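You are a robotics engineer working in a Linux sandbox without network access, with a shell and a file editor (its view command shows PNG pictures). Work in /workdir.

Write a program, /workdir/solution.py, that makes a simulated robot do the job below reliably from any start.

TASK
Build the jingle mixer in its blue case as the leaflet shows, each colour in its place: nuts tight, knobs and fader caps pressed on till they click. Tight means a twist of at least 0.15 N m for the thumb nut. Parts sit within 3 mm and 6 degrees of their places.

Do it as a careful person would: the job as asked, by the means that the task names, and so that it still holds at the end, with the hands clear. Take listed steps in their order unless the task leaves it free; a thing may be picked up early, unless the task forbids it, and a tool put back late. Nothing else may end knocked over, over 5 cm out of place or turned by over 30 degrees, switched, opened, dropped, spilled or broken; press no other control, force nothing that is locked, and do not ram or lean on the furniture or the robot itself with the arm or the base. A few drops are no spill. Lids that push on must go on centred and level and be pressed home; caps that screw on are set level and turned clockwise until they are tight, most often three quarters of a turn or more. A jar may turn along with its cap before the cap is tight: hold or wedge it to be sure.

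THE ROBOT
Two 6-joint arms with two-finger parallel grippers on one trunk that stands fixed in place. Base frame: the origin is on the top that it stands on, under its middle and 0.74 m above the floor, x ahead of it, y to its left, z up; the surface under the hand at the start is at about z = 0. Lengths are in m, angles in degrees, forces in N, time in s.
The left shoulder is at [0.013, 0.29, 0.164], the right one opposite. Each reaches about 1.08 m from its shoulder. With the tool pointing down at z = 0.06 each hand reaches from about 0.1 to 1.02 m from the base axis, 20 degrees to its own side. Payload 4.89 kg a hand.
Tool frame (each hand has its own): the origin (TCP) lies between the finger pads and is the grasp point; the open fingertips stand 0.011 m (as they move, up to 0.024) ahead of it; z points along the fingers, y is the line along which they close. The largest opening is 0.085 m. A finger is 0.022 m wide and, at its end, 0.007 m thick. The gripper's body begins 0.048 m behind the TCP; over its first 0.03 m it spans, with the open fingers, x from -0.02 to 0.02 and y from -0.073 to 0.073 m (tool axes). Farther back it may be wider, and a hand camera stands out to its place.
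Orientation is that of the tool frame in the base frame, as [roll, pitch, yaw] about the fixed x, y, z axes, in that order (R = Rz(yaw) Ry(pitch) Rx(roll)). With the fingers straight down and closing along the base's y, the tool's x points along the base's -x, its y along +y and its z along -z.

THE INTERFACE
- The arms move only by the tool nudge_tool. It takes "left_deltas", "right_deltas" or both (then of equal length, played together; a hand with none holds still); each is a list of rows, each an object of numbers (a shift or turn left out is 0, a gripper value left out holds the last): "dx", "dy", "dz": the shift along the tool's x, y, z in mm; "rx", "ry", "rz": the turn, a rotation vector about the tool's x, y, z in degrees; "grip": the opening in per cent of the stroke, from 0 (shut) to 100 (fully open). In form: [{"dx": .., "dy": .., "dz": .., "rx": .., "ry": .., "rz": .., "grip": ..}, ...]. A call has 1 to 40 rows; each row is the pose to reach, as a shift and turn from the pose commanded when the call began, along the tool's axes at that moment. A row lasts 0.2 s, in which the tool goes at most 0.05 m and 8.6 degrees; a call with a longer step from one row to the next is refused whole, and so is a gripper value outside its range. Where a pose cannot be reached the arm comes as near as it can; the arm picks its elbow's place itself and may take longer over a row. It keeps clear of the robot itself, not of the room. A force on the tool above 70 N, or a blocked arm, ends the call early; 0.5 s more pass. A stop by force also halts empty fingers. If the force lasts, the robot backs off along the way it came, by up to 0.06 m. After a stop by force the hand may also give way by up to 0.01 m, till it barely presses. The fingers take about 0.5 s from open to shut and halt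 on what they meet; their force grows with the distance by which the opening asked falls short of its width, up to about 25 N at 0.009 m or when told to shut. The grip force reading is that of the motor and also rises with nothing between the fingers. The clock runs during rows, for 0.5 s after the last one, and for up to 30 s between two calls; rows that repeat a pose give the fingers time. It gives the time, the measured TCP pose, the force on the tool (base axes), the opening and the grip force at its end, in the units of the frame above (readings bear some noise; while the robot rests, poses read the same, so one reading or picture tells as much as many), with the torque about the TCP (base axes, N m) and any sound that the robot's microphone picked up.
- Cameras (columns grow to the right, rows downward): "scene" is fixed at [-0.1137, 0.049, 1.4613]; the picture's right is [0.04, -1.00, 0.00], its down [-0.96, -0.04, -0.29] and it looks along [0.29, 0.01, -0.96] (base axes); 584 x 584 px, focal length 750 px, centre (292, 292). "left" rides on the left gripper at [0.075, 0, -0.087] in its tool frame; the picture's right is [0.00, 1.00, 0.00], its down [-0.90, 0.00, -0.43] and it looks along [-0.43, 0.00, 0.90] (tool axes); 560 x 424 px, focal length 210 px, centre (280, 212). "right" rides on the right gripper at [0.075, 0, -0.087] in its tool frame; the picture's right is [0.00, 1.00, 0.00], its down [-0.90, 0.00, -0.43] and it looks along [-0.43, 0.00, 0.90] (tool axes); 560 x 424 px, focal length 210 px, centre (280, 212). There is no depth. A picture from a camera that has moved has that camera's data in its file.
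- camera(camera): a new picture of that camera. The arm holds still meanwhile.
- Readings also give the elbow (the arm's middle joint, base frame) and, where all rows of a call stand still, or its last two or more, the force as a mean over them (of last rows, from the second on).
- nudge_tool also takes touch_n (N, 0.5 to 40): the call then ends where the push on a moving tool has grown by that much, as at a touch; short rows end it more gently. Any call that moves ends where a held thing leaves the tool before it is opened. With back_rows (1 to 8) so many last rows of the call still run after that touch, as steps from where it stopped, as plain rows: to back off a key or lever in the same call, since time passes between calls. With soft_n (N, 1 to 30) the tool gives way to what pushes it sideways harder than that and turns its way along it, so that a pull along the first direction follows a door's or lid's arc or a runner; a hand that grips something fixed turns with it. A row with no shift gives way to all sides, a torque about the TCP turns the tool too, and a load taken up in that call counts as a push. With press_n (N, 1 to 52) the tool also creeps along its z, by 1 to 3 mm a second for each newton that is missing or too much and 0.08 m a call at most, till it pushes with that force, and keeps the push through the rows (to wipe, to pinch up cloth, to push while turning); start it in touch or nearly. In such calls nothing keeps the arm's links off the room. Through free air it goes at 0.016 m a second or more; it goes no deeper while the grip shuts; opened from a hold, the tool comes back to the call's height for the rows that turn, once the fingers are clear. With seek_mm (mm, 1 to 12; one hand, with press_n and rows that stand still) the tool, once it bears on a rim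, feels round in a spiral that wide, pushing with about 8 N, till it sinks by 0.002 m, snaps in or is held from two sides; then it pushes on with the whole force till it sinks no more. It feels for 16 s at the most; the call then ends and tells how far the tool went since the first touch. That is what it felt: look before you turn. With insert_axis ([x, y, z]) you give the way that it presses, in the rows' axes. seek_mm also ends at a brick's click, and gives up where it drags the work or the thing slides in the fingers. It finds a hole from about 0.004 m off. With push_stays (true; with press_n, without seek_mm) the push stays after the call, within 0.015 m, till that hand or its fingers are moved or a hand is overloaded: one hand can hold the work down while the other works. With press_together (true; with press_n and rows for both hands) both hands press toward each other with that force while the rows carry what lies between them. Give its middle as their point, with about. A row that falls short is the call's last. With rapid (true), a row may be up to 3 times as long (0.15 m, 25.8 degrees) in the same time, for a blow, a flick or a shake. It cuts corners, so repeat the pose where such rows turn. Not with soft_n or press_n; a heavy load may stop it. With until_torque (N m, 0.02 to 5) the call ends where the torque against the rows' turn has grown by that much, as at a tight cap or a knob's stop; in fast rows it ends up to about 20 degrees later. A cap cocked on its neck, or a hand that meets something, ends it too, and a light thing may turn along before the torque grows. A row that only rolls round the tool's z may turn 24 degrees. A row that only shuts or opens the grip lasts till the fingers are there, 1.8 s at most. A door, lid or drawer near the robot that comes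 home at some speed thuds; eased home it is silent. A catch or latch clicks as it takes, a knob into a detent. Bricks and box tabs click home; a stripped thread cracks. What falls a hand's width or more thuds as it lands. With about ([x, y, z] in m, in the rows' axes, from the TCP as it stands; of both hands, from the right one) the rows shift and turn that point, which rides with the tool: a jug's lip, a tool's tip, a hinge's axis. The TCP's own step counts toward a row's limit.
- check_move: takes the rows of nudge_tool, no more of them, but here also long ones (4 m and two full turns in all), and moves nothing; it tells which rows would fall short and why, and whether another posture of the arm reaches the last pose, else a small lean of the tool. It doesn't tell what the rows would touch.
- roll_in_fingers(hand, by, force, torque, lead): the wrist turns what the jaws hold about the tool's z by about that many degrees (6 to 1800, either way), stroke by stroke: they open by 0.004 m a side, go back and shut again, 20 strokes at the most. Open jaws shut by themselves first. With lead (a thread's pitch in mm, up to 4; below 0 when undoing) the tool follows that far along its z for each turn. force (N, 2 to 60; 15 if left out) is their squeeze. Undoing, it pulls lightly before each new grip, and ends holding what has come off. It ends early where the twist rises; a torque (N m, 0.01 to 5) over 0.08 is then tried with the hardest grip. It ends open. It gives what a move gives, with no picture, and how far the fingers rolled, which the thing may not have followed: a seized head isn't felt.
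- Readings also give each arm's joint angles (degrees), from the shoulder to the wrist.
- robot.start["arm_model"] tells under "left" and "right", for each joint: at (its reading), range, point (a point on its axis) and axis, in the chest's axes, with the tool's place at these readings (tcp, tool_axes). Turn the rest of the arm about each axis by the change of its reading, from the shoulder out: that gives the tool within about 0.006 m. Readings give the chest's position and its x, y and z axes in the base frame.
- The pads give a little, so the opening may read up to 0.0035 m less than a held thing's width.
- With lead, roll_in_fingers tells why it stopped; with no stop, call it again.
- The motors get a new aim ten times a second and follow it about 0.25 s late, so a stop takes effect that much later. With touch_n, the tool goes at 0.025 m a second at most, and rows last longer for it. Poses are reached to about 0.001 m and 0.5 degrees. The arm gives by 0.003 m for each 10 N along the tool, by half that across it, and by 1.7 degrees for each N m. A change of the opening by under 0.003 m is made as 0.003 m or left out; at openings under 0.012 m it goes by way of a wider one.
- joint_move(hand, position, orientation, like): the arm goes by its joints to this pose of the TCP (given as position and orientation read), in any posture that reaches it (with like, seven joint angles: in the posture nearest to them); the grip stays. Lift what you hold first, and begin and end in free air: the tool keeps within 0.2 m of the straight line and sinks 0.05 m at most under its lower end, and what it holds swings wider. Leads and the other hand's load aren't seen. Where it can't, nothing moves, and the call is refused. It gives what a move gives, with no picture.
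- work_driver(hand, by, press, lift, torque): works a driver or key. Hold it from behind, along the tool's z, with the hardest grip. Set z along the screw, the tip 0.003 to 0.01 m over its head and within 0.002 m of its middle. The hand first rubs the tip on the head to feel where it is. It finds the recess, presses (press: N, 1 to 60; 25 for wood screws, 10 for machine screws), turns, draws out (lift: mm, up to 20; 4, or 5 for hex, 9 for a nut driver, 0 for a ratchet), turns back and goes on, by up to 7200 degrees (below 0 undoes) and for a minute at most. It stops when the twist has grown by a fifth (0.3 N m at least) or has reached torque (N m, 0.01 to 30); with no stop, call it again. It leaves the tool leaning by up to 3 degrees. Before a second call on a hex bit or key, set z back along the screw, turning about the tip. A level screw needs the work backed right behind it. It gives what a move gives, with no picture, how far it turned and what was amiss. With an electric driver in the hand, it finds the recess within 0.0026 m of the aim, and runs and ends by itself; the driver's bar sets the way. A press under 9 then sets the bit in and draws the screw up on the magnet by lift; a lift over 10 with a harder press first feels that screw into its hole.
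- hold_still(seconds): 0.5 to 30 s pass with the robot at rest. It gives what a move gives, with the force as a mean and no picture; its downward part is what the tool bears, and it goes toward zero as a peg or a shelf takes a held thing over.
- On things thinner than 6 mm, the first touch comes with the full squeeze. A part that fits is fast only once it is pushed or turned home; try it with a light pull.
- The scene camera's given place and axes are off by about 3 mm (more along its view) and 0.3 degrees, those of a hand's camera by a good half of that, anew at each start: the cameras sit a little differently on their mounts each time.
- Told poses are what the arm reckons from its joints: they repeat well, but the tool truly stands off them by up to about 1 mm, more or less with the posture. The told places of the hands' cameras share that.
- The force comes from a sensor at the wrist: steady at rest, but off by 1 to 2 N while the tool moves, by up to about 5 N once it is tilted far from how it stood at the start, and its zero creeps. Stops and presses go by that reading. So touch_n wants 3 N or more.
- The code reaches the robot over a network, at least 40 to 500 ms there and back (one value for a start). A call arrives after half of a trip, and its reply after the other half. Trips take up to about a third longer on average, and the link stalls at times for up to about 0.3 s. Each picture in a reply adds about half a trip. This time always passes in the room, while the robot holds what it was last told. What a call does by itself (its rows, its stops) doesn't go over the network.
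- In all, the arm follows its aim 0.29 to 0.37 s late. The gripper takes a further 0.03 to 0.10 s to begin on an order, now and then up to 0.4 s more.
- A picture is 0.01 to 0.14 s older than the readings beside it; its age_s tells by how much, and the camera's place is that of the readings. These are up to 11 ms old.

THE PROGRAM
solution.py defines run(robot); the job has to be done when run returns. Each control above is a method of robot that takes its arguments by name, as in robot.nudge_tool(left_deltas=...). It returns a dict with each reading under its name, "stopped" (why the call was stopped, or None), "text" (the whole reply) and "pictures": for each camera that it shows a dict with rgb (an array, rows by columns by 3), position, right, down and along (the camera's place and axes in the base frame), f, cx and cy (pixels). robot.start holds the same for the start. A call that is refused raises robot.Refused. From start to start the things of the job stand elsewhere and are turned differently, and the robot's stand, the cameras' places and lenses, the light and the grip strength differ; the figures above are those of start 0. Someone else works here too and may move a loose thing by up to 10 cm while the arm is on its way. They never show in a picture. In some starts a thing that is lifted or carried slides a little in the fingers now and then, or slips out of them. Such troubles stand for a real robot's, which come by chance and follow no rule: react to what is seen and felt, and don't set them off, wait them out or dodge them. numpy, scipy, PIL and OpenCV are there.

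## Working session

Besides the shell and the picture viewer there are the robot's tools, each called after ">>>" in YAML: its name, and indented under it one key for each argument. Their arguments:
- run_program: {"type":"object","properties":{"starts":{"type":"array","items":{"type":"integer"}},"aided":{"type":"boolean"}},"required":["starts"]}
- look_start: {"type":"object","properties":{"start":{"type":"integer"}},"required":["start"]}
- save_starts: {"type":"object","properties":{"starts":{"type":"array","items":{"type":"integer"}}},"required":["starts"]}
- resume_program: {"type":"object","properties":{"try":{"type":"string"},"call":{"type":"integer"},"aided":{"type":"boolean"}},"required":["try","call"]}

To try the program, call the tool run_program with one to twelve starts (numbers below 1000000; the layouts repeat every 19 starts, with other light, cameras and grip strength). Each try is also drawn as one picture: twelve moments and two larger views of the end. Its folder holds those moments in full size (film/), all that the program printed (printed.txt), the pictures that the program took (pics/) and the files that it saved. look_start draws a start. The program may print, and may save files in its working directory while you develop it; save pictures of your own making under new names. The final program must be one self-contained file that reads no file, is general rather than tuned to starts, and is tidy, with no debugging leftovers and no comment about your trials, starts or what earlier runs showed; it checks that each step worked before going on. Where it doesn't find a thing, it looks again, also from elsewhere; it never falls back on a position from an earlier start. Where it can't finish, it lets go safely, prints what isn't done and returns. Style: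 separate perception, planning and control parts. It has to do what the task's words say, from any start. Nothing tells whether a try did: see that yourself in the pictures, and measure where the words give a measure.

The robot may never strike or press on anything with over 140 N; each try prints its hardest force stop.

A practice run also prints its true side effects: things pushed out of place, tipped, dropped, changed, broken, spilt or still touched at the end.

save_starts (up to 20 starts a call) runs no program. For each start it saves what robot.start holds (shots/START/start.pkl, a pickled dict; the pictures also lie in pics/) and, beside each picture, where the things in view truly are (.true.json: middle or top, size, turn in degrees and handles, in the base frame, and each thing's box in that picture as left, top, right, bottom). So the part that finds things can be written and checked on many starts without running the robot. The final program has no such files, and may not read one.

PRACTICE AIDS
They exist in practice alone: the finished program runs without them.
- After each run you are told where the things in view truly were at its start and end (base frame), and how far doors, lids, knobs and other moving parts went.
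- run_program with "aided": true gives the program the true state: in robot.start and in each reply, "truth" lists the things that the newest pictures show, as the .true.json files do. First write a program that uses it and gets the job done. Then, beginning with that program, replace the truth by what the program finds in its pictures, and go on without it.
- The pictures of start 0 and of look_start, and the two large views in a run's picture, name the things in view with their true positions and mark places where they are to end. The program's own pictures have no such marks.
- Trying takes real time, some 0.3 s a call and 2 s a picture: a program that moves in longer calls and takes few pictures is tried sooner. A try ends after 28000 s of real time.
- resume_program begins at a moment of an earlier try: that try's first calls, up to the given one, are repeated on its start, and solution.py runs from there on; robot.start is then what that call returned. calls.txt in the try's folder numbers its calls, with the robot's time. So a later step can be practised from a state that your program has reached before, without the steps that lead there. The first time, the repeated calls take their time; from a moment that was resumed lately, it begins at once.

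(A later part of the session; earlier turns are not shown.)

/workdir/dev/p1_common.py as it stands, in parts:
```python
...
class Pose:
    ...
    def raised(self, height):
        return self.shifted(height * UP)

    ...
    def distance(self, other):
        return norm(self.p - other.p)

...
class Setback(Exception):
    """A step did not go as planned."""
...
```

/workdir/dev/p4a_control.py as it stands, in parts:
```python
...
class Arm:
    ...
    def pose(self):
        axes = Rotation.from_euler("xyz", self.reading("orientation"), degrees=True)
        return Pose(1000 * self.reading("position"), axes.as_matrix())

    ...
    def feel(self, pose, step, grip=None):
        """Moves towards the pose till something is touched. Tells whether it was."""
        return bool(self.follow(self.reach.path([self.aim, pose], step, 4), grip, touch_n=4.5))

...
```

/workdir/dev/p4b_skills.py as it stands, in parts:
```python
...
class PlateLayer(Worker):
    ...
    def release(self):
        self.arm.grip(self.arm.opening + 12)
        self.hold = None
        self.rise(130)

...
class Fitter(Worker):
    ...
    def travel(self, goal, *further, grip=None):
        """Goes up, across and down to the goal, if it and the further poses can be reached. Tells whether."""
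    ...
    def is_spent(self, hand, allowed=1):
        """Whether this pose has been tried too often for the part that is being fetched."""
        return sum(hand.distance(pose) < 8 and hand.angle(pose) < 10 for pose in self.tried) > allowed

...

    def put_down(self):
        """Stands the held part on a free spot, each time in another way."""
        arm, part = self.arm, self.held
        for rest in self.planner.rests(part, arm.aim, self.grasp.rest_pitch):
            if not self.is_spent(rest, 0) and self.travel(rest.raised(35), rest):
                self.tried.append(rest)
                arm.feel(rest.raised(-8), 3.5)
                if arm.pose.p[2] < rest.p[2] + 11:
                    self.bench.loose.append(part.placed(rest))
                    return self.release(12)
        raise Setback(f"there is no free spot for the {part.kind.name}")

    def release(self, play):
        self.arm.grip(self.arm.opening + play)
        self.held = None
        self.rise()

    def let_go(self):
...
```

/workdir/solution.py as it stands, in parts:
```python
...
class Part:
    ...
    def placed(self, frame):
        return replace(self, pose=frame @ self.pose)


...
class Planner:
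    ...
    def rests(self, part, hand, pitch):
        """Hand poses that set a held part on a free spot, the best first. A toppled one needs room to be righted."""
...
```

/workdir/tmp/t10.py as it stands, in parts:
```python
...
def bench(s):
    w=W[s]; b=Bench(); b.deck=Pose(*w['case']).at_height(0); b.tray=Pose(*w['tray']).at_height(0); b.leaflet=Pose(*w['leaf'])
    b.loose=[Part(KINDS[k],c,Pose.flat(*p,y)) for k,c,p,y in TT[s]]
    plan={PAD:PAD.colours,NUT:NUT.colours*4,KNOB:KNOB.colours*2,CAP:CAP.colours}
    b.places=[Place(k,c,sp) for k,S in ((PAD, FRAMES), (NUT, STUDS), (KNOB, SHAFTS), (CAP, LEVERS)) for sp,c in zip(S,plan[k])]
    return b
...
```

```bash
cd /workdir/dev && cat ed.py && cat > e_.py <<'EOF'
import re
p='p4b_skills.py'
s=open(p).read()
a=s.index('    def put_down(self):'); b=s.index('    def release(self, play):')
s=s[:a]+'''    def put_down(self):
        """Stands the held part on a free spot, each time in another way.

        If it bears too soon, something may be under it, and it is taken to a second spot."""
        arm, part, blocked = self.arm, self.held, None
        for rest in self.planner.rests(part, arm.aim, self.grasp.rest_pitch):
            is_new = not self.is_spent(rest, 0) and (not blocked or rest.distance(blocked) > 35)
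            if is_new and self.travel(rest.raised(35), rest):
                self.tried.append(rest)
                arm.feel(rest.raised(-8), 3.5)
                if blocked or arm.pose.p[2] < rest.p[2] + 11:
                    self.bench.loose.append(part.placed(rest))
                    return self.release(12)
                blocked = rest
        raise Setback(f"there is no free spot for the {part.kind.name}")

'''+s[b:]
open(p,'w').write(s)
EOF
python e_.py && cd .. && cat dev/p[0-9]*.py > solution.py && python -c "import solution" && awk 'length>120' solution.py | wc -l; python -m pyflakes solution.py 2>&1 | head; cat dev/p1_common.py dev/p4a_control.py
```

```text
def sub(f,a,b):
    f='/workdir/dev/'+f; s=open(f).read(); assert s.count(a)==1,(f,a,s.count(a)); open(f,'w').write(s.replace(a,b))
def between(f,a,z,b):
    "replace from marker a up to (not including) marker z"
    f='/workdir/dev/'+f; s=open(f).read(); assert s.count(a)==1,(f,a,s.count(a)); i=s.index(a); j=s.index(z,i+1) if z else len(s); open(f,'w').write(s[:i]+b+s[j:])
0
python3.13: No module named pyflakes
"""Builds the jingle mixer in its blue case, as the leaflet beside it shows.

The file has five parts: measures, perception, planning, control and the job itself.
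Lengths are in mm and angles in degrees. The case, the board and the panel share one set of
axes: u along the long side, v away from the FRONT wall, z up.
"""
import copy
import itertools
import math
from dataclasses import dataclass, replace

import cv2
import numpy as np
from scipy import fft
from scipy.ndimage import map_coordinates
from scipy.optimize import least_squares, linear_sum_assignment
from scipy.spatial.transform import Rotation

# ======================================================================================
# Measures and geometry
# ======================================================================================

UP = np.array([0.0, 0.0, 1.0])

CASE_SIZE, RIM_Z = (270.0, 170.0), 33.8
BOARD_SIZE, BOARD_Z = (259.0, 159.0), 22.4
PANEL_SIZE, PANEL_Z = (270.0, 170.0), 37.1
RACK_Z = 18.5
STUDS, STUD_Z = [(-117.0, -67.0), (117.0, 67.0), (-117.0, 67.0), (117.0, -67.0)], 46.0
COLUMNS = (-80.0, -42.0, -4.0)
SHAFTS, SHAFT_Z = [(u, v) for v in (50.0, 10.0) for u in COLUMNS], 50.5
LEVERS, LEVER_Z = [(u, -52.0) for u in COLUMNS], 47.0
SLOT_V = -38.0
FRAMES = [(40.0, -4.0), (82.0, -4.0), (40.0, -46.0), (82.0, -46.0)]
METER = (55.0, 50.0)
HANDLE_U, HANDLE_SIZE = 119.0, (9.0, 50.0, 22.0)
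TRAY_SIZE, TRAY_RIM_Z, TRAY_FLOOR_Z = (270.0, 250.0), 12.0, 4.0
LEAFLET_SIZE, STAND_DEPTH = (420.0, 300.0), 210.0
PLAN_MIDDLE, PLAN_SCALE = (134.3, 45.6, 0.0), 0.4013


def rotation(vector):
    return Rotation.from_rotvec(np.asarray(vector, float), degrees=True).as_matrix()


def rotation_vector(matrix):
    return Rotation.from_matrix(matrix).as_rotvec(degrees=True)


def turn_z(angle):
    c, s = math.cos(math.radians(angle)), math.sin(math.radians(angle))
    return np.array([[c, -s, 0.0], [s, c, 0.0], [0.0, 0.0, 1.0]])


def wrap(angle, period=360.0):
    return (angle + period / 2) % period - period / 2


def norm(vector):
    return np.linalg.norm(vector, axis=-1)


def unit(vector):
    return vector / np.maximum(norm(vector), 1e-9)[..., None]


class Pose:
    """A frame: its origin p and its axes R (as columns)."""

    def __init__(self, p, R=None):
        self.p = np.array(p, float)
        self.R = np.eye(3) if R is None else np.array(R, float)

    @staticmethod
    def flat(x, y, z, yaw=0.0):
        return Pose((x, y, z), turn_z(yaw))

    def __matmul__(self, other):
        return Pose(self.p + self.R @ other.p, self.R @ other.R)

    def __call__(self, points):
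        return np.asarray(points, float) @ self.R.T + self.p

    def inverse(self):
        return Pose(-self.R.T @ self.p, self.R.T)

    def shifted(self, shift):
        return Pose(self.p + shift, self.R)

    def raised(self, height):
        return self.shifted(height * UP)

    def at_height(self, z):
        return self.raised(z - self.p[2])

    def nudged(self, step):
        """Shifted by step[:3] and turned about its origin by step[3:], both in the outer axes."""
        return Pose(self.p + step[:3], rotation(step[3:]) @ self.R)

    def levelled(self):
        return Pose.flat(*self.p, self.yaw)

    def distance(self, other):
        return norm(self.p - other.p)

    def angle(self, other):
        return norm(rotation_vector(self.R.T @ other.R))

    @property
    def yaw(self):
        return math.degrees(math.atan2(self.R[1, 0], self.R[0, 0]))

    @property
    def tilt(self):
        return math.degrees(math.acos(np.clip(self.R[2, 2], -1, 1)))


@dataclass
class Block:
    """A box or an upright cylinder, placed by the middle of its foot."""
    pose: Pose
    size: tuple
    is_round: bool = False


class Setback(Exception):
    """A step did not go as planned."""


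LEAFLET_LEAN = Pose((0, 0, 0), rotation((60, 0, 0)))

# ======================================================================================
# Control
# ======================================================================================

class Rig:
    """The robot, with its newest readings and the number of clicks that it has heard."""

    def __init__(self, robot):
        self.robot = robot
        self.readings = robot.start
        self.clicks = 0
        self.left, self.right = Arm(self, "left"), Arm(self, "right")

    def call(self, control, **arguments):
        try:
            self.readings = getattr(self.robot, control)(**arguments)
        except self.robot.Refused as refusal:
            raise Setback(f"the robot refused a move: {refusal}") from refusal
        self.clicks += any(line.startswith("heard") and ("snap" in line or "click" in line)
                           for line in self.readings["text"].splitlines())
        return self.readings


class Arm:
    """One arm with its gripper and camera. aim is the pose that it was last told to reach."""

    def __init__(self, rig, side):
        self.rig, self.side = rig, side
        self.reach = Reach(rig.robot.start["arm_model"][side])
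        self.aim = self.pose
        self.mount = np.zeros(6)

    def reading(self, name):
        return np.array(self.rig.readings[f"{self.side}_{name}"], float)

    @property
    def pose(self):
        axes = Rotation.from_euler("xyz", self.reading("orientation"), degrees=True)
        return Pose(1000 * self.reading("position"), axes.as_matrix())

    @property
    def opening(self):
        return 1000 * float(self.reading("gripper_width"))

    def look(self):
        picture = self.rig.robot.camera(camera=self.side)["pictures"][self.side]
        return View(picture, self.opening, self.mount)

    def rows(self, path, grip=None):
        rows = []
        for pose in path:
            step = self.aim.inverse() @ pose
            row = dict(zip(("dx", "dy", "dz", "rx", "ry", "rz"), map(float, (*step.p, *rotation_vector(step.R)))))
            rows.append(row if grip is None else {**row, "grip": float(100 * grip / OPEN)})
        return rows

    def reaches(self, *poses, grip=None):
        rows = self.rows(self.reach.path([self.aim, *poses], 120, 45), grip)
        try:
            return "fall short" not in self.rig.robot.check_move(**{f"{self.side}_deltas": rows})["text"]
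        except self.rig.robot.Refused:
            return False

    def nudge(self, rows, end, **options):
        """Runs rows that lead to the pose `end`. Returns why they were stopped, if they were."""
        reply = self.rig.call("nudge_tool", **{f"{self.side}_deltas": rows}, **options)
        stop = reply["stopped"] or ("out of reach" if "out of reach" in reply["text"] else "")
        self.aim = self.pose if stop or "press_n" in options else end
        return stop

    def follow(self, path, grip=None, **options):
        """Runs the path, one pose a row. Returns why it was stopped, if it was."""
        stop = ""
        while path and not stop:
            count = next((i for i, pose in enumerate(path) if i == 40 or self.aim.angle(pose) > 170), len(path))
            stop = self.nudge(self.rows(path[:count], grip), path[count - 1], **options)
            path = path[count:]
        return stop

    def glide(self, path, grip=None):
        """Runs a path through free air and comes to rest."""
        stop = self.follow(path + path[-1:], grip)
        if stop:
            raise Setback(f"the {self.side} arm was stopped: {stop}")
        if self.aim.distance(self.pose) > 0.9 or self.aim.angle(self.pose) > 0.45:
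            self.aim = self.pose

    def move(self, *poses, step=40.0, turn=8.0, grip=None, about=(0, 0, 0)):
        self.glide(self.reach.path([self.aim, *poses], step, turn, about), grip)

    def line_up(self, pose):
        """Moves to a pose near by, and makes up for what the arm then misses it by."""
        self.move(pose, step=8, turn=3)
        miss = (self.pose.p - pose.p) * (1, 1, 0)
        if norm(miss) > 0.6:
            self.aim = self.pose
            self.move(pose.raised(2), pose.shifted(miss / 2))
            self.aim = pose

    def feel(self, pose, step, grip=None):
        """Moves towards the pose till something is touched. Tells whether it was."""
        return bool(self.follow(self.reach.path([self.aim, pose], step, 4), grip, touch_n=4.5))

    def press(self, force, rows=3, **options):
        self.follow([self.aim] * rows, press_n=force, insert_axis=(-UP @ self.aim.R).tolist(), **options)

    def grip(self, opening):
        self.follow([self.aim] * 2, min(opening, OPEN))

    def roll(self, angle, step, sink=0.0, openings=None, **options):
        """Turns clockwise about the fingers' own axis, with the grip set to two openings before and after."""
        count = max(1, math.ceil(abs(angle) / step))
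        rows = [{"rz": float(angle * k / count), "dz": float(sink * k / count)} for k in range(1, count + 1)]
        if openings:
            before, after = ({"grip": float(100 * opening / OPEN)} for opening in openings)
            rows = [before, *rows, {**rows[-1], **after}]
        return self.nudge(rows, self.aim @ Pose.flat(0, 0, sink, angle), **options)
```

>>> run_program:
  starts: [169,170,171,172,173,174,175,176,177,178,179,180]
  aided: false

```text
start 169: the program ran to its end; ended at 963 s after 510 calls; force stops 0; side effects: none; picture: runs/047_start169/film.png
truly, at the start (base frame, m): circuit board middle [0.321, 0.399, 0.032], turned -92.0 degrees; front panel middle [0.589, 0.382, 0.029], turned -113.0 degrees; green jingle pad middle [0.428, -0.288, 0.015], turned 174.0 degrees; orange jingle pad middle [0.435, -0.144, 0.015], turned -90.0 degrees; purple jingle pad middle [0.435, -0.336, 0.015], turned -90.0 degrees; white jingle pad middle [0.435, -0.208, 0.015], turned -90.0 degrees; thumb nut middle [0.379, -0.183, 0.011], turned 140.0 degrees; thumb nut middle [0.515, -0.315, 0.007], turned -116.0 degrees; thumb nut middle [0.366, -0.256, 0.011], turned -64.0 degrees; thumb nut middle [0.375, -0.336, 0.011], turned -90.0 degrees; red knob middle [0.318, -0.14, 0.014], turned -90.0 degrees; red knob middle [0.318, -0.29, 0.014], turned -90.0 degrees; blue knob middle [0.318, -0.24, 0.014], turned -90.0 degrees; blue knob middle [0.266, -0.188, 0.014], turned 119.0 degrees; yellow knob middle [0.318, -0.19, 0.014], turned -90.0 degrees; yellow knob middle [0.318, -0.34, 0.014], turned -90.0 degrees
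truly, at the end (base frame, m): circuit board middle [0.321, 0.059, 0.036], turned -90.0 degrees; front panel middle [0.32, 0.059, 0.047], turned -91.0 degrees; green jingle pad middle [0.317, 0.019, 0.034], turned -1.0 degrees; orange jingle pad middle [0.316, -0.023, 0.034], turned 179.0 degrees; purple jingle pad middle [0.275, 0.019, 0.034], turned -91.0 degrees; white jingle pad middle [0.275, -0.023, 0.034], turned 179.0 degrees; thumb nut middle [0.254, 0.177, 0.044], turned -155.0 degrees; thumb nut middle [0.253, -0.057, 0.044], turned -126.0 degrees; thumb nut middle [0.387, -0.058, 0.044], turned -83.0 degrees; thumb nut middle [0.388, 0.176, 0.044], turned -133.0 degrees; red knob middle [0.372, 0.138, 0.048], turned -31.0 degrees; red knob middle [0.332, 0.138, 0.048], turned -20.0 degrees; blue knob middle [0.331, 0.1, 0.048], turned -65.0 degrees; blue knob middle [0.371, 0.1, 0.048], turned 153.0 degrees; yellow knob middle [0.371, 0.062, 0.048], turned -65.0 degrees; yellow knob middle [0.331, 0.062, 0.048], turned -111.0 degrees
The mixer is built.

start 170: the program ran to its end; ended at 1129 s after 560 calls; force stops 0; side effects: none; picture: runs/047_start170/film.png
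truly, at the start (base frame, m): circuit board middle [0.271, 0.382, 0.032], turned -91.0 degrees; front panel middle [0.553, 0.383, 0.027], turned -106.0 degrees; green jingle pad middle [0.373, -0.26, 0.015], turned -167.0 degrees; orange jingle pad middle [0.385, -0.144, 0.015], turned -90.0 degrees; purple jingle pad middle [0.385, -0.336, 0.015], turned -90.0 degrees; white jingle pad middle [0.403, -0.082, 0.011], turned -9.0 degrees; thumb nut middle [0.303, -0.121, 0.011], turned 14.0 degrees; thumb nut middle [0.387, -0.189, 0.011], turned 163.0 degrees; thumb nut middle [0.325, -0.272, 0.011], turned -90.0 degrees; thumb nut middle [0.325, -0.336, 0.011], turned -90.0 degrees; red knob middle [0.458, -0.273, 0.01], turned 137.0 degrees; red knob middle [0.274, -0.304, 0.014], turned 157.0 degrees; blue knob middle [0.268, -0.24, 0.014], turned -90.0 degrees; blue knob middle [0.124, -0.096, 0.01], turned -83.0 degrees; yellow knob middle [0.316, -0.221, 0.014], turned 105.0 degrees; blue fader cap middle [0.199, -0.137, 0.012], turned -24.0 degrees
truly, at the end (base frame, m): circuit board middle [0.269, 0.058, 0.036], turned -90.0 degrees; front panel middle [0.268, 0.059, 0.047], turned -90.0 degrees; green jingle pad middle [0.265, 0.018, 0.034], turned 90.0 degrees; orange jingle pad middle [0.266, -0.024, 0.034], turned -180.0 degrees; purple jingle pad middle [0.223, 0.018, 0.034], turned -90.0 degrees; white jingle pad middle [0.223, -0.024, 0.034], turned -180.0 degrees; thumb nut middle [0.201, 0.176, 0.044], turned 76.0 degrees; thumb nut middle [0.336, -0.058, 0.044], turned 140.0 degrees; thumb nut middle [0.202, -0.058, 0.044], turned -97.0 degrees; thumb nut middle [0.335, 0.176, 0.044], turned -73.0 degrees; red knob middle [0.279, 0.138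, 0.048], turned -147.0 degrees; red knob middle [0.319, 0.139, 0.048], turned -157.0 degrees; blue knob middle [0.279, 0.1, 0.048], turned -60.0 degrees; blue knob middle [0.319, 0.101, 0.048], turned -53.0 degrees; yellow knob middle [0.319, 0.063, 0.048], turned 136.0 degrees; yellow knob middle [0.279, 0.062, 0.048], turned -61.0 degrees
The mixer is built.

start 171: the program ran to its end; ended at 937 s after 513 calls; force stops 0; side effects: none; picture: runs/047_start171/film.png
truly, at the start (base frame, m): circuit board middle [0.265, 0.425, 0.032], turned -90.0 degrees; front panel middle [0.522, 0.444, 0.029], turned 133.0 degrees; green jingle pad middle [0.371, -0.208, 0.015], turned -90.0 degrees; orange jingle pad middle [0.371, -0.08, 0.015], turned -90.0 degrees; purple jingle pad middle [0.371, -0.272, 0.015], turned -90.0 degrees; white jingle pad middle [0.371, -0.144, 0.015], turned -90.0 degrees; thumb nut middle [0.311, -0.08, 0.011], turned -90.0 degrees; thumb nut middle [0.311, -0.144, 0.011], turned -90.0 degrees; thumb nut middle [0.434, -0.179, 0.007], turned -92.0 degrees; thumb nut middle [0.311, -0.272, 0.011], turned -90.0 degrees; red knob middle [0.265, -0.101, 0.014], turned -126.0 degrees; red knob middle [0.454, -0.237, 0.01], turned -6.0 degrees; blue knob middle [0.275, -0.192, 0.014], turned 16.0 degrees; yellow knob middle [0.268, -0.235, 0.014], turned -116.0 degrees; yellow knob middle [0.254, -0.276, 0.014], turned -90.0 degrees; mixer leaflet middle [0.568, 0.025, 0.133], turned -90.0 degrees
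truly, at the end (base frame, m): circuit board middle [0.271, 0.11, 0.036], turned -90.0 degrees; front panel middle [0.271, 0.109, 0.047], turned -90.0 degrees; green jingle pad middle [0.267, 0.07, 0.034], turned 180.0 degrees; orange jingle pad middle [0.267, 0.028, 0.034], turned 180.0 degrees; purple jingle pad middle [0.224, 0.07, 0.034], turned -90.0 degrees; white jingle pad middle [0.225, 0.028, 0.034], turned -180.0 degrees; thumb nut middle [0.203, 0.227, 0.044], turned -75.0 degrees; thumb nut middle [0.337, -0.007, 0.044], turned -100.0 degrees; thumb nut middle [0.203, -0.007, 0.044], turned -78.0 degrees; thumb nut middle [0.337, 0.227, 0.044], turned -75.0 degrees; red knob middle [0.321, 0.19, 0.048], turned -108.0 degrees; red knob middle [0.281, 0.19, 0.048], turned 69.0 degrees; blue knob middle [0.281, 0.152, 0.048], turned 47.0 degrees; blue knob middle [0.321, 0.152, 0.048], turned 81.0 degrees; yellow knob middle [0.321, 0.114, 0.048], turned -103.0 degrees; yellow knob middle [0.281, 0.114, 0.048], turned -63.0 degrees
The mixer is built.

start 172: the program ran to its end; ended at 1329 s after 719 calls; force stops 0; side effects: none; picture: runs/047_start172/film.png
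truly, at the start (base frame, m): circuit board middle [0.334, 0.431, 0.032], turned -86.0 degrees; front panel middle [0.593, 0.41, 0.027], turned -4.0 degrees; green jingle pad middle [0.435, -0.222, 0.015], turned -90.0 degrees; orange jingle pad middle [0.439, -0.033, 0.011], turned 0.0 degrees; purple jingle pad middle [0.435, -0.286, 0.015], turned -90.0 degrees; white jingle pad middle [0.435, -0.158, 0.015], turned -90.0 degrees; thumb nut middle [0.375, -0.094, 0.011], turned -90.0 degrees; thumb nut middle [0.335, -0.071, 0.011], turned -16.0 degrees; thumb nut middle [0.373, -0.203, 0.011], turned 170.0 degrees; thumb nut middle [0.375, -0.286, 0.011], turned -90.0 degrees; red knob middle [0.486, -0.106, 0.01], turned 69.0 degrees; red knob middle [0.336, -0.218, 0.014], turned 89.0 degrees; blue knob middle [0.508, -0.258, 0.01], turned -171.0 degrees; blue knob middle [0.248, -0.127, 0.014], turned 29.0 degrees; yellow knob middle [0.318, -0.14, 0.014], turned -90.0 degrees; yellow knob middle [0.318, -0.29, 0.014], turned -90.0 degrees
truly, at the end (base frame, m): circuit board middle [0.318, 0.109, 0.036], turned -90.0 degrees; front panel middle [0.318, 0.108, 0.047], turned -90.0 degrees; green jingle pad middle [0.314, 0.069, 0.034], turned -180.0 degrees; orange jingle pad middle [0.314, 0.027, 0.034], turned 180.0 degrees; purple jingle pad middle [0.272, 0.069, 0.034], turned -90.0 degrees; white jingle pad middle [0.271, 0.027, 0.034], turned 180.0 degrees; thumb nut middle [0.252, 0.225, 0.044], turned -10.0 degrees; thumb nut middle [0.252, -0.009, 0.044], turned -8.0 degrees; thumb nut middle [0.386, -0.009, 0.044], turned 164.0 degrees; thumb nut middle [0.386, 0.225, 0.044], turned -70.0 degrees; red knob middle [0.328, 0.189, 0.048],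 turned 144.0 degrees; red knob middle [0.368, 0.189, 0.048], turned 134.0 degrees; blue knob middle [0.328, 0.151, 0.048], turned -154.0 degrees; blue knob middle [0.368, 0.151, 0.048], turned 73.0 degrees; yellow knob middle [0.368, 0.113, 0.048], turned -61.0 degrees; yellow knob middle [0.328, 0.113, 0.048], turned -105.0 degrees
Setback: the right arm was stopped: stopped in row 11 (right hand): the held thing left the tool; the commanded pose is now the measured one.
The mixer is built.

start 173: the program ran to its end; ended at 946 s after 530 calls; force stops 0; side effects: none; picture: runs/047_start173/film.png
truly, at the start (base frame, m): circuit board middle [0.315, 0.425, 0.032], turned -90.0 degrees; front panel middle [0.562, 0.428, 0.029], turned -7.0 degrees; green jingle pad middle [0.376, -0.229, 0.015], turned 50.0 degrees; orange jingle pad middle [0.45, -0.108, 0.015], turned -20.0 degrees; purple jingle pad middle [0.435, -0.286, 0.015], turned -90.0 degrees; white jingle pad middle [0.32, -0.24, 0.015], turned -93.0 degrees; thumb nut middle [0.375, -0.094, 0.011], turned -90.0 degrees; thumb nut middle [0.36, -0.162, 0.011], turned -94.0 degrees; thumb nut middle [0.463, -0.041, 0.007], turned 134.0 degrees; thumb nut middle [0.375, -0.286, 0.011], turned -90.0 degrees; red knob middle [0.318, -0.09, 0.014], turned -90.0 degrees; red knob middle [0.429, -0.223, 0.014], turned -73.0 degrees; blue knob middle [0.318, -0.19, 0.014], turned -90.0 degrees; blue knob middle [0.184, -0.108, 0.01], turned -20.0 degrees; yellow knob middle [0.492, -0.265, 0.01], turned -71.0 degrees; yellow knob middle [0.318, -0.29, 0.014], turned -90.0 degrees
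truly, at the end (base frame, m): circuit board middle [0.321, 0.111, 0.036], turned -90.0 degrees; front panel middle [0.32, 0.11, 0.047], turned -90.0 degrees; green jingle pad middle [0.317, 0.071, 0.034], turned -90.0 degrees; orange jingle pad middle [0.318, 0.029, 0.034], turned -90.0 degrees; purple jingle pad middle [0.276, 0.071, 0.034], turned 90.0 degrees; white jingle pad middle [0.276, 0.029, 0.034], turned 90.0 degrees; thumb nut middle [0.254, -0.007, 0.044], turned 30.0 degrees; thumb nut middle [0.388, -0.007, 0.044], turned -103.0 degrees; thumb nut middle [0.253, 0.227, 0.044], turned 119.0 degrees; thumb nut middle [0.387, 0.227, 0.044], turned -75.0 degrees; red knob middle [0.371, 0.191, 0.048], turned -30.0 degrees; red knob middle [0.331, 0.191, 0.048], turned 3.0 degrees; blue knob middle [0.331, 0.153, 0.048], turned -60.0 degrees; blue knob middle [0.371, 0.153, 0.048], turned 11.0 degrees; yellow knob middle [0.331, 0.115, 0.048], turned -27.0 degrees; yellow knob middle [0.371, 0.115, 0.048], turned -44.0 degrees
The mixer is built.

start 174: the program ran to its end; ended at 924 s after 509 calls; force stops 0; side effects: none; picture: runs/047_start174/film.png
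truly, at the start (base frame, m): circuit board middle [0.326, 0.386, 0.032], turned -91.0 degrees; front panel middle [0.521, 0.383, 0.029], turned -91.0 degrees; green jingle pad middle [0.435, -0.272, 0.015], turned -90.0 degrees; orange jingle pad middle [0.435, -0.144, 0.015], turned -90.0 degrees; purple jingle pad middle [0.435, -0.336, 0.015], turned -90.0 degrees; white jingle pad middle [0.506, -0.27, 0.011], turned -141.0 degrees; thumb nut middle [0.375, -0.144, 0.011], turned -90.0 degrees; thumb nut middle [0.428, -0.197, 0.011], turned -124.0 degrees; thumb nut middle [0.375, -0.272, 0.011], turned -90.0 degrees; thumb nut middle [0.375, -0.336, 0.011], turned -90.0 degrees; red knob middle [0.318, -0.14, 0.014], turned -90.0 degrees; red knob middle [0.32, -0.226, 0.014], turned -26.0 degrees; blue knob middle [0.373, -0.206, 0.014], turned -24.0 degrees; blue knob middle [0.2, -0.068, 0.01], turned -62.0 degrees; yellow knob middle [0.318, -0.19, 0.014], turned -90.0 degrees; mixer leaflet middle [0.595, 0.001, 0.133], turned -92.0 degrees
truly, at the end (base frame, m): circuit board middle [0.321, 0.061, 0.036], turned -90.0 degrees; front panel middle [0.321, 0.059, 0.047], turned -90.0 degrees; green jingle pad middle [0.317, 0.02, 0.034], turned 180.0 degrees; orange jingle pad middle [0.317, -0.021, 0.034], turned 180.0 degrees; purple jingle pad middle [0.275, 0.021, 0.034], turned -90.0 degrees; white jingle pad middle [0.275, -0.022, 0.034], turned 90.0 degrees; thumb nut middle [0.253, 0.177, 0.044], turned -89.0 degrees; thumb nut middle [0.387, -0.057, 0.044], turned -150.0 degrees; thumb nut middle [0.387, 0.177, 0.044], turned -90.0 degrees; thumb nut middle [0.253, -0.057, 0.044], turned -150.0 degrees; red knob middle [0.371, 0.141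, 0.048], turned -30.0 degrees; red knob middle [0.331, 0.141, 0.048], turned 49.0 degrees; blue knob middle [0.331, 0.103, 0.048], turned 6.0 degrees; blue knob middle [0.371, 0.103, 0.048], turned -28.0 degrees; yellow knob middle [0.371, 0.065, 0.048], turned -107.0 degrees; yellow knob middle [0.331, 0.065, 0.048], turned -45.0 degrees
The mixer is built.

start 175: the program ran to its end; ended at 950 s after 520 calls; force stops 0; side effects: none; picture: runs/047_start175/film.png
truly, at the start (base frame, m): circuit board middle [0.265, 0.375, 0.032], turned -90.0 degrees; front panel middle [0.497, 0.391, 0.029], turned 62.0 degrees; green jingle pad middle [0.385, -0.272, 0.015], turned -90.0 degrees; orange jingle pad middle [0.378, -0.13, 0.015], turned 76.0 degrees; purple jingle pad middle [0.385, -0.336, 0.015], turned -90.0 degrees; white jingle pad middle [0.385, -0.208, 0.015], turned -90.0 degrees; thumb nut middle [0.312, -0.132, 0.011], turned -95.0 degrees; thumb nut middle [0.325, -0.208, 0.011], turned -90.0 degrees; thumb nut middle [0.465, -0.259, 0.007], turned -137.0 degrees; thumb nut middle [0.325, -0.336, 0.011], turned -90.0 degrees; red knob middle [0.268, -0.14, 0.014], turned -90.0 degrees; red knob middle [0.335, -0.283, 0.014], turned -62.0 degrees; blue knob middle [0.28, -0.273, 0.014], turned -144.0 degrees; yellow knob middle [0.268, -0.19, 0.014], turned -90.0 degrees; yellow knob middle [0.268, -0.34, 0.014], turned -90.0 degrees; red fader cap middle [0.211, -0.261, 0.012], turned -15.0 degrees
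truly, at the end (base frame, m): circuit board middle [0.268, 0.061, 0.036], turned -90.0 degrees; front panel middle [0.268, 0.06, 0.047], turned -90.0 degrees; green jingle pad middle [0.264, 0.022, 0.034], turned 180.0 degrees; orange jingle pad middle [0.264, -0.021, 0.034], turned -91.0 degrees; purple jingle pad middle [0.222, 0.022, 0.034], turned 90.0 degrees; white jingle pad middle [0.222, -0.021, 0.034], turned -180.0 degrees; thumb nut middle [0.335, -0.057, 0.044], turned 157.0 degrees; thumb nut middle [0.202, 0.178, 0.044], turned -36.0 degrees; thumb nut middle [0.201, -0.056, 0.044], turned -22.0 degrees; thumb nut middle [0.336, 0.177, 0.044], turned -82.0 degrees; red knob middle [0.318, 0.141, 0.048], turned -30.0 degrees; red knob middle [0.278, 0.141, 0.048], turned 15.0 degrees; blue knob middle [0.278, 0.103, 0.048], turned -116.0 degrees; blue knob middle [0.318, 0.103, 0.048], turned 19.0 degrees; yellow knob middle [0.318, 0.065, 0.048], turned -60.0 degrees; yellow knob middle [0.278, 0.065, 0.048], turned -61.0 degrees
The mixer is built.

start 176: the program ran to its end; ended at 916 s after 529 calls; force stops 0; side effects: none; picture: runs/047_start176/film.png
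truly, at the start (base frame, m): circuit board middle [0.265, 0.425, 0.032], turned -90.0 degrees; front panel middle [0.46, 0.425, 0.029], turned -90.0 degrees; green jingle pad middle [0.385, -0.222, 0.015], turned -90.0 degrees; orange jingle pad middle [0.394, -0.099, 0.015], turned 14.0 degrees; purple jingle pad middle [0.385, -0.286, 0.015], turned -90.0 degrees; white jingle pad middle [0.385, -0.158, 0.015], turned -90.0 degrees; thumb nut middle [0.325, -0.094, 0.011], turned -90.0 degrees; thumb nut middle [0.459, -0.233, 0.007], turned -114.0 degrees; thumb nut middle [0.342, -0.205, 0.011], turned 92.0 degrees; thumb nut middle [0.325, -0.286, 0.011], turned -90.0 degrees; red knob middle [0.268, -0.09, 0.014], turned -90.0 degrees; red knob middle [0.286, -0.214, 0.014], turned -17.0 degrees; blue knob middle [0.331, -0.142, 0.014], turned 90.0 degrees; blue knob middle [0.125, -0.127, 0.01], turned -78.0 degrees; yellow knob middle [0.268, -0.14, 0.014], turned -90.0 degrees; yellow knob middle [0.268, -0.29, 0.014], turned -90.0 degrees
truly, at the end (base frame, m): circuit board middle [0.27, 0.108, 0.036], turned -90.0 degrees; front panel middle [0.27, 0.108, 0.047], turned -90.0 degrees; green jingle pad middle [0.266, 0.068, 0.034], turned 180.0 degrees; orange jingle pad middle [0.266, 0.026, 0.034], turned -90.0 degrees; purple jingle pad middle [0.224, 0.068, 0.034], turned -90.0 degrees; white jingle pad middle [0.224, 0.026, 0.034], turned -180.0 degrees; thumb nut middle [0.203, 0.226, 0.044], turned -75.0 degrees; thumb nut middle [0.203, -0.008, 0.044], turned -115.0 degrees; thumb nut middle [0.337, -0.008, 0.044], turned 81.0 degrees; thumb nut middle [0.337, 0.226, 0.044], turned -74.0 degrees; red knob middle [0.32, 0.188, 0.048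], turned -30.0 degrees; red knob middle [0.28, 0.188, 0.048], turned 19.0 degrees; blue knob middle [0.32, 0.15, 0.048], turned 117.0 degrees; blue knob middle [0.28, 0.15, 0.048], turned -50.0 degrees; yellow knob middle [0.32, 0.112, 0.048], turned -64.0 degrees; yellow knob middle [0.28, 0.112, 0.048], turned -45.0 degrees
The mixer is built.

start 177: the program ran to its end; ended at 1014 s after 567 calls; force stops 0; side effects: none; picture: runs/047_start177/film.png
truly, at the start (base frame, m): circuit board middle [0.219, 0.383, 0.032], turned -90.0 degrees; front panel middle [0.414, 0.385, 0.029], turned -90.0 degrees; green jingle pad middle [0.35, -0.26, 0.015], turned 148.0 degrees; orange jingle pad middle [0.335, -0.144, 0.015], turned -90.0 degrees; purple jingle pad middle [0.335, -0.336, 0.015], turned -90.0 degrees; white jingle pad middle [0.335, -0.208, 0.015], turned -90.0 degrees; thumb nut middle [0.285, -0.166, 0.011], turned -91.0 degrees; thumb nut middle [0.275, -0.208, 0.011], turned -90.0 degrees; thumb nut middle [0.275, -0.272, 0.011], turned -90.0 degrees; thumb nut middle [0.275, -0.336, 0.011], turned -90.0 degrees; red knob middle [0.218, -0.14, 0.014], turned -90.0 degrees; red knob middle [0.218, -0.29, 0.014], turned -90.0 degrees; blue knob middle [0.387, -0.154, 0.01], turned -137.0 degrees; blue knob middle [-0.025, -0.167, 0.01], turned 130.0 degrees; yellow knob middle [0.411, -0.307, 0.01], turned 100.0 degrees; yellow knob middle [0.218, -0.34, 0.014], turned -90.0 degrees
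truly, at the end (base frame, m): circuit board middle [0.22, 0.058, 0.036], turned -90.0 degrees; front panel middle [0.219, 0.058, 0.047], turned -90.0 degrees; green jingle pad middle [0.216, 0.018, 0.034], turned 0.0 degrees; orange jingle pad middle [0.216, -0.024, 0.034], turned 180.0 degrees; purple jingle pad middle [0.174, 0.018, 0.034], turned -90.0 degrees; white jingle pad middle [0.174, -0.024, 0.034], turned 180.0 degrees; thumb nut middle [0.153, 0.176, 0.044], turned -40.0 degrees; thumb nut middle [0.286, -0.059, 0.044], turned -94.0 degrees; thumb nut middle [0.287, 0.175, 0.044], turned -82.0 degrees; thumb nut middle [0.152, -0.058, 0.044], turned -82.0 degrees; red knob middle [0.27, 0.138, 0.048], turned -30.0 degrees; red knob middle [0.23, 0.138, 0.048], turned -17.0 degrees; blue knob middle [0.27, 0.1, 0.048], turned -77.0 degrees; blue knob middle [0.23, 0.1, 0.048], turned 158.0 degrees; yellow knob middle [0.27, 0.062, 0.048], turned 130.0 degrees; yellow knob middle [0.23, 0.062, 0.048], turned -62.0 degrees
The mixer is built.

start 178: the program ran to its end; ended at 963 s after 509 calls; force stops 0; side effects: none; picture: runs/047_start178/film.png
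truly, at the start (base frame, m): circuit board middle [0.227, 0.473, 0.032], turned -94.0 degrees; front panel middle [0.473, 0.428, 0.028], turned -8.0 degrees; green jingle pad middle [0.411, -0.204, 0.011], turned 97.0 degrees; orange jingle pad middle [0.335, -0.094, 0.015], turned -90.0 degrees; purple jingle pad middle [0.335, -0.286, 0.015], turned -90.0 degrees; white jingle pad middle [0.335, -0.158, 0.015], turned -90.0 degrees; thumb nut middle [0.354, -0.232, 0.011], turned 162.0 degrees; thumb nut middle [0.35, -0.039, 0.007], turned 40.0 degrees; thumb nut middle [0.275, -0.222, 0.011], turned -90.0 degrees; thumb nut middle [0.275, -0.286, 0.011], turned -90.0 degrees; red knob middle [0.268, -0.096, 0.014], turned -67.0 degrees; red knob middle [0.278, -0.159, 0.014], turned 75.0 degrees; blue knob middle [0.217, -0.228, 0.014], turned -179.0 degrees; blue knob middle [0.138, -0.105, 0.014], turned -161.0 degrees; yellow knob middle [0.312, -0.216, 0.014], turned 168.0 degrees; yellow knob middle [0.218, -0.29, 0.014], turned -90.0 degrees
truly, at the end (base frame, m): circuit board middle [0.219, 0.111, 0.036], turned -90.0 degrees; front panel middle [0.22, 0.11, 0.047], turned -90.0 degrees; green jingle pad middle [0.215, 0.071, 0.034], turned 0.0 degrees; orange jingle pad middle [0.215, 0.029, 0.034], turned 180.0 degrees; purple jingle pad middle [0.173, 0.071, 0.034], turned 90.0 degrees; white jingle pad middle [0.173, 0.029, 0.034], turned -180.0 degrees; thumb nut middle [0.287, -0.007, 0.044], turned 174.0 degrees; thumb nut middle [0.153, 0.227, 0.044], turned 33.0 degrees; thumb nut middle [0.287, 0.227, 0.044], turned -84.0 degrees; thumb nut middle [0.153, -0.007, 0.044], turned 39.0 degrees; red knob middle [0.269, 0.191, 0.048],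 turned -11.0 degrees; red knob middle [0.229, 0.191, 0.048], turned 158.0 degrees; blue knob middle [0.269, 0.153, 0.048], turned -138.0 degrees; blue knob middle [0.229, 0.153, 0.048], turned -122.0 degrees; yellow knob middle [0.269, 0.115, 0.048], turned -158.0 degrees; yellow knob middle [0.229, 0.115, 0.048], turned -64.0 degrees
The mixer is built.

start 179: the program ran to its end; ended at 897 s after 447 calls; force stops 0; side effects: none; picture: runs/047_start179/film.png
truly, at the start (base frame, m): circuit board middle [0.315, 0.425, 0.032], turned -90.0 degrees; front panel middle [0.531, 0.419, 0.029], turned 86.0 degrees; green jingle pad middle [0.515, -0.236, 0.011], turned -70.0 degrees; orange jingle pad middle [0.349, -0.257, 0.015], turned -105.0 degrees; purple jingle pad middle [0.456, -0.296, 0.015], turned -89.0 degrees; white jingle pad middle [0.468, -0.185, 0.015], turned 3.0 degrees; thumb nut middle [0.386, -0.091, 0.011], turned -34.0 degrees; thumb nut middle [0.476, -0.126, 0.011], turned 109.0 degrees; thumb nut middle [0.394, -0.233, 0.011], turned -89.0 degrees; thumb nut middle [0.396, -0.297, 0.011], turned -89.0 degrees; red knob middle [0.334, -0.103, 0.014], turned -89.0 degrees; red knob middle [0.443, -0.25, 0.014], turned -4.0 degrees; blue knob middle [0.336, -0.203, 0.014], turned -89.0 degrees; blue knob middle [0.258, -0.162, 0.014], turned -84.0 degrees; yellow knob middle [0.335, -0.153, 0.014], turned -89.0 degrees; yellow knob middle [0.339, -0.302, 0.014], turned -89.0 degrees
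truly, at the end (base frame, m): circuit board middle [0.313, 0.104, 0.036], turned -92.0 degrees; front panel middle [0.532, 0.414, 0.029], turned 87.0 degrees; green jingle pad middle [0.307, 0.064, 0.034], turned 178.0 degrees; orange jingle pad middle [0.306, 0.022, 0.034], turned 88.0 degrees; purple jingle pad middle [0.266, 0.065, 0.034], turned 88.0 degrees; white jingle pad middle [0.264, 0.023, 0.034], turned -92.0 degrees; thumb nut middle [0.386, -0.091, 0.011], turned -34.0 degrees; thumb nut middle [0.476, -0.126, 0.011], turned 109.0 degrees; thumb nut middle [0.394, -0.233, 0.011], turned -89.0 degrees; thumb nut middle [0.396, -0.297, 0.011], turned -89.0 degrees; red knob middle [0.334, -0.103, 0.014], turned -89.0 degrees; red knob middle [0.443, -0.25, 0.014], turned -4.0 degrees; blue knob middle [0.336, -0.202, 0.014], turned -89.0 degrees; blue knob middle [0.258, -0.162, 0.014], turned -84.0 degrees; yellow knob middle [0.335, -0.153, 0.014], turned -89.0 degrees; yellow knob middle [0.339, -0.302, 0.014], turned -89.0 degrees
Setback: the front panel did not go down on the studs.
Setback: the front panel did not go down on the studs.
Setback: the front panel did not go down on the studs.
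Setback: the front panel did not go down on the studs.
Setback: the front panel did not go down on the studs.
Setback: the front panel did not go down on the studs.
Stopped, because the front panel did not go down on the studs. Not done: the front panel; the thumb nuts; the knobs; the fader caps.

start 180: the program ran to its end; ended at 972 s after 535 calls; force stops 0; side effects: none; picture: runs/047_start180/film.png
truly, at the start (base frame, m): circuit board middle [0.265, 0.375, 0.032], turned -90.0 degrees; front panel middle [0.549, 0.382, 0.027], turned 114.0 degrees; green jingle pad middle [0.385, -0.272, 0.015], turned -90.0 degrees; orange jingle pad middle [0.447, -0.29, 0.011], turned 71.0 degrees; purple jingle pad middle [0.385, -0.336, 0.015], turned -90.0 degrees; white jingle pad middle [0.379, -0.217, 0.015], turned 0.0 degrees; thumb nut middle [0.316, -0.22, 0.011], turned -146.0 degrees; thumb nut middle [0.373, -0.142, 0.011], turned -22.0 degrees; thumb nut middle [0.341, -0.29, 0.011], turned 5.0 degrees; thumb nut middle [0.325, -0.336, 0.011], turned -90.0 degrees; red knob middle [0.436, -0.238, 0.01], turned -13.0 degrees; red knob middle [0.283, -0.29, 0.014], turned 99.0 degrees; blue knob middle [0.268, -0.24, 0.014], turned -90.0 degrees; yellow knob middle [0.268, -0.19, 0.014], turned -90.0 degrees; yellow knob middle [0.268, -0.34, 0.014], turned -90.0 degrees; blue fader cap middle [0.055, -0.059, 0.008], turned -37.0 degrees
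truly, at the end (base frame, m): circuit board middle [0.271, 0.058, 0.036], turned -90.0 degrees; front panel middle [0.27, 0.058, 0.047], turned -90.0 degrees; green jingle pad middle [0.267, 0.019, 0.034], turned 180.0 degrees; orange jingle pad middle [0.267, -0.023, 0.034], turned 0.0 degrees; purple jingle pad middle [0.225, 0.019, 0.034], turned -90.0 degrees; white jingle pad middle [0.225, -0.023, 0.034], turned -90.0 degrees; thumb nut middle [0.337, -0.058, 0.044], turned -151.0 degrees; thumb nut middle [0.204, 0.176, 0.044], turned 0.0 degrees; thumb nut middle [0.338, 0.176, 0.044], turned -4.0 degrees; thumb nut middle [0.203, -0.058, 0.044], turned -82.0 degrees; red knob middle [0.281, 0.138, 0.048], turned 73.0 degrees; red knob middle [0.321, 0.138, 0.048], turned 135.0 degrees; blue knob middle [0.281, 0.1, 0.048], turned -64.0 degrees; blue knob middle [0.321, 0.1, 0.048], turned 62.0 degrees; yellow knob middle [0.321, 0.062, 0.048], turned -64.0 degrees; yellow knob middle [0.281, 0.062, 0.048], turned -65.0 degrees
The mixer is built.
```

View /workdir/runs/047_start179/film.png

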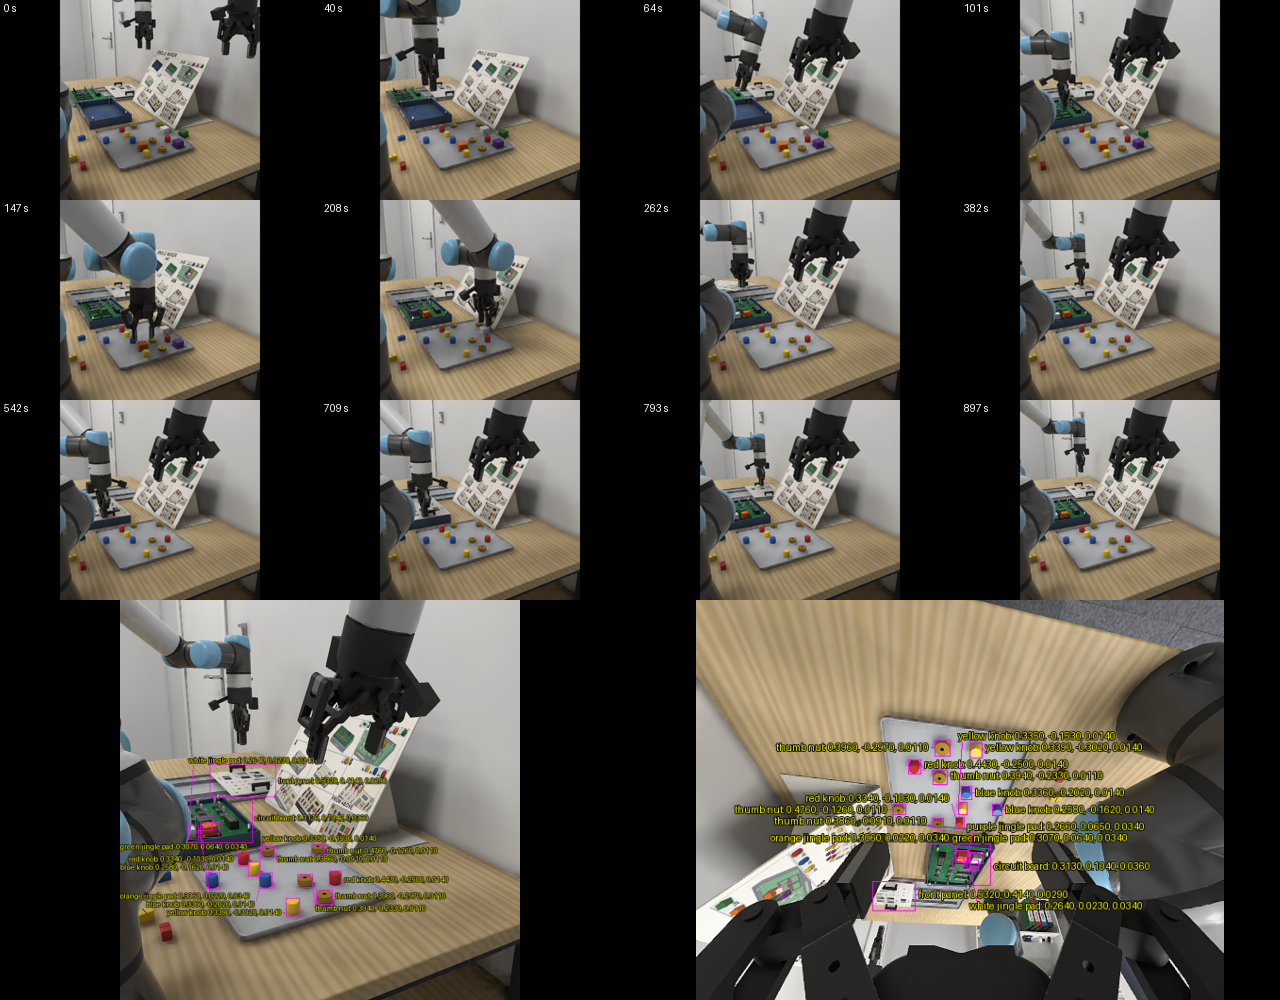

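```bash
cd /workdir && cp -r dev dev_bak_047 && ls runs/047_start179 && ls runs/047_start179/pics | grep png | tr '\n' ' ' && sed -n 1,200p runs/047_start179/calls.txt | cut -c1-110 | grep -v check_move | sed -n '25,75p'; cat tmp/ends.py tmp/seqv.py
```

```text
calls.txt
film
film.png
pics
printed.txt
solution.py
000_left.png 000_right.png 000_scene.png 009_right.png 011_right.png 014_right.png 016_right.png 018_right.png 021_right.png 023_right.png 026_right.png 029_right.png 033_right.png 036_right.png 043_left.png 045_left.png 047_left.png 050_left.png 052_left.png 055_left.png 057_left.png 058_right.png 061_left.png 064_left.png 070_left.png 073_right.png 075_left.png 078_left.png 082_left.png 086_left.png 093_right.png 096_right.png 105_right.png 112_right.png 115_right.png 124_right.png 131_right.png 137_right.png 146_right.png 155_right.png 159_right.png 167_right.png 174_right.png 180_left.png 181_right.png 183_left.png 186_left.png 193_left.png 196_right.png 198_left.png 200_left.png 203_left.png 207_left.png 211_left.png 214_left.png 216_left.png 220_left.png 224_left.png 228_left.png 237_left.png 238_right.png 240_left.png 243_left.png 250_left.png 252_right.png 254_left.png 256_left.png 261_left.png 264_left.png 267_left.png 270_left.png 272_left.png 275_left.png 279_left.png 282_left.png 291_left.png 292_right.png 294_left.png 297_left.png 304_left.png 306_right.png 308_left.png 310_left.png 313_left.png 316_left.png 320_left.png 323_left.png 325_left.png 328_left.png 331_left.png 335_left.png 343_left.png 344_right.png 347_left.png 350_left.png 356_left.png 358_right.png 360_left.png 362_left.png 366_left.png 369_left.png 372_left.png 375_left.png 377_left.png 381_left.png 385_left.png 388_left.png 396_left.png 398_right.png 400_left.png 403_left.png 409_left.png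 411_right.png 413_left.png 415_left.png 418_left.png 422_left.png 425_left.png 428_left.png 430_left.png 433_left.png 436_left.png 440_left.png 448_left.png 449_right.png 451_left.png 454_left.png 461_left.png 463_right.png 465_left.png 467_left.png 471_left.png 474_left.png 478_left.png 481_left.png 483_left.png 486_left.png 489_left.png 492_left.png 27 40.2 s camera
29 45.1 s nudge_tool
30 45.2 s camera
31 50.2 s nudge_tool
32 53.6 s nudge_tool
33 56.3 s nudge_tool
34 56.4 s camera
35 58.3 s nudge_tool
36 58.4 s camera
37 61.0 s nudge_tool
38 61.0 s camera
39 63.6 s nudge_tool
40 63.7 s camera
41 65.8 s nudge_tool
42 65.9 s camera
43 69.5 s nudge_tool
44 69.6 s camera
45 73.3 s nudge_tool
46 73.4 s camera
47 73.7 s camera
48 76.4 s nudge_tool
49 76.5 s camera
51 79.4 s nudge_tool
52 79.5 s camera
53 81.3 s nudge_tool
54 83.2 s nudge_tool
55 84.5 s nudge_tool
56 87.3 s nudge_tool
57 87.3 s camera
58 89.0 s nudge_tool
59 89.1 s camera
60 92.9 s nudge_tool
61 93.0 s camera
62 94.6 s nudge_tool
63 94.7 s camera
64 95.9 s nudge_tool
65 100.5 s nudge_tool
66 100.6 s camera
67 102.0 s nudge_tool
68 103.7 s nudge_tool
69 104.9 s nudge_tool
70 105.0 s camera
71 107.5 s nudge_tool
72 111.1 s nudge_tool
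74 115.1 s nudge_tool
75 115.2 s camera
77 119.3 s nudge_tool
78 119.4 s camera
80 121.5 s nudge_tool
81 123.2 s nudge_tool
82 124.6 s nudge_tool
import cv2,glob,sys,numpy as np
I=[]
for d in sorted(glob.glob(f'/workdir/runs/{sys.argv[1]}_*')):
    f=sorted(glob.glob(d+'/pics/*right.png'))[-1]; im=cv2.imread(f)[:300,80:480][::-1,::-1].copy()
    cv2.putText(im,d.split('start')[-1],(3,20),0,0.7,(255,0,255),2); I.append(im)
while len(I)%4: I.append(I[0]*0)
cv2.imwrite('/workdir/tmp/a.png',np.vstack([np.hstack(I[i:i+4]) for i in range(0,len(I),4)]))
import cv2,sys,numpy as np,pickle,glob
I=[]
for a in sys.argv[1:]:
    d,lo,n=a.split(':')
    ns=sorted(int(f.split('/v')[-1][:-4]) for f in glob.glob(f'/workdir/runs/{d}/v*.pkl'))
    for k in [k for k in ns if k>=int(lo)][:int(n)]:
        r=pickle.load(open(f'/workdir/runs/{d}/v{k:03d}.pkl','rb')); im=np.uint8(list(r['pictures'].values())[0]['rgb'])[:310,:,::-1]
        im=cv2.resize(im,(400,221),interpolation=cv2.INTER_AREA); cv2.putText(im,str(k),(3,20),0,0.6,(255,0,255),2); I.append(im)
while len(I)%4: I.append(I[0]*0)
cv2.imwrite('/workdir/tmp/b.png',np.vstack([np.hstack(I[i:i+4]) for i in range(0,len(I),4)]))
```

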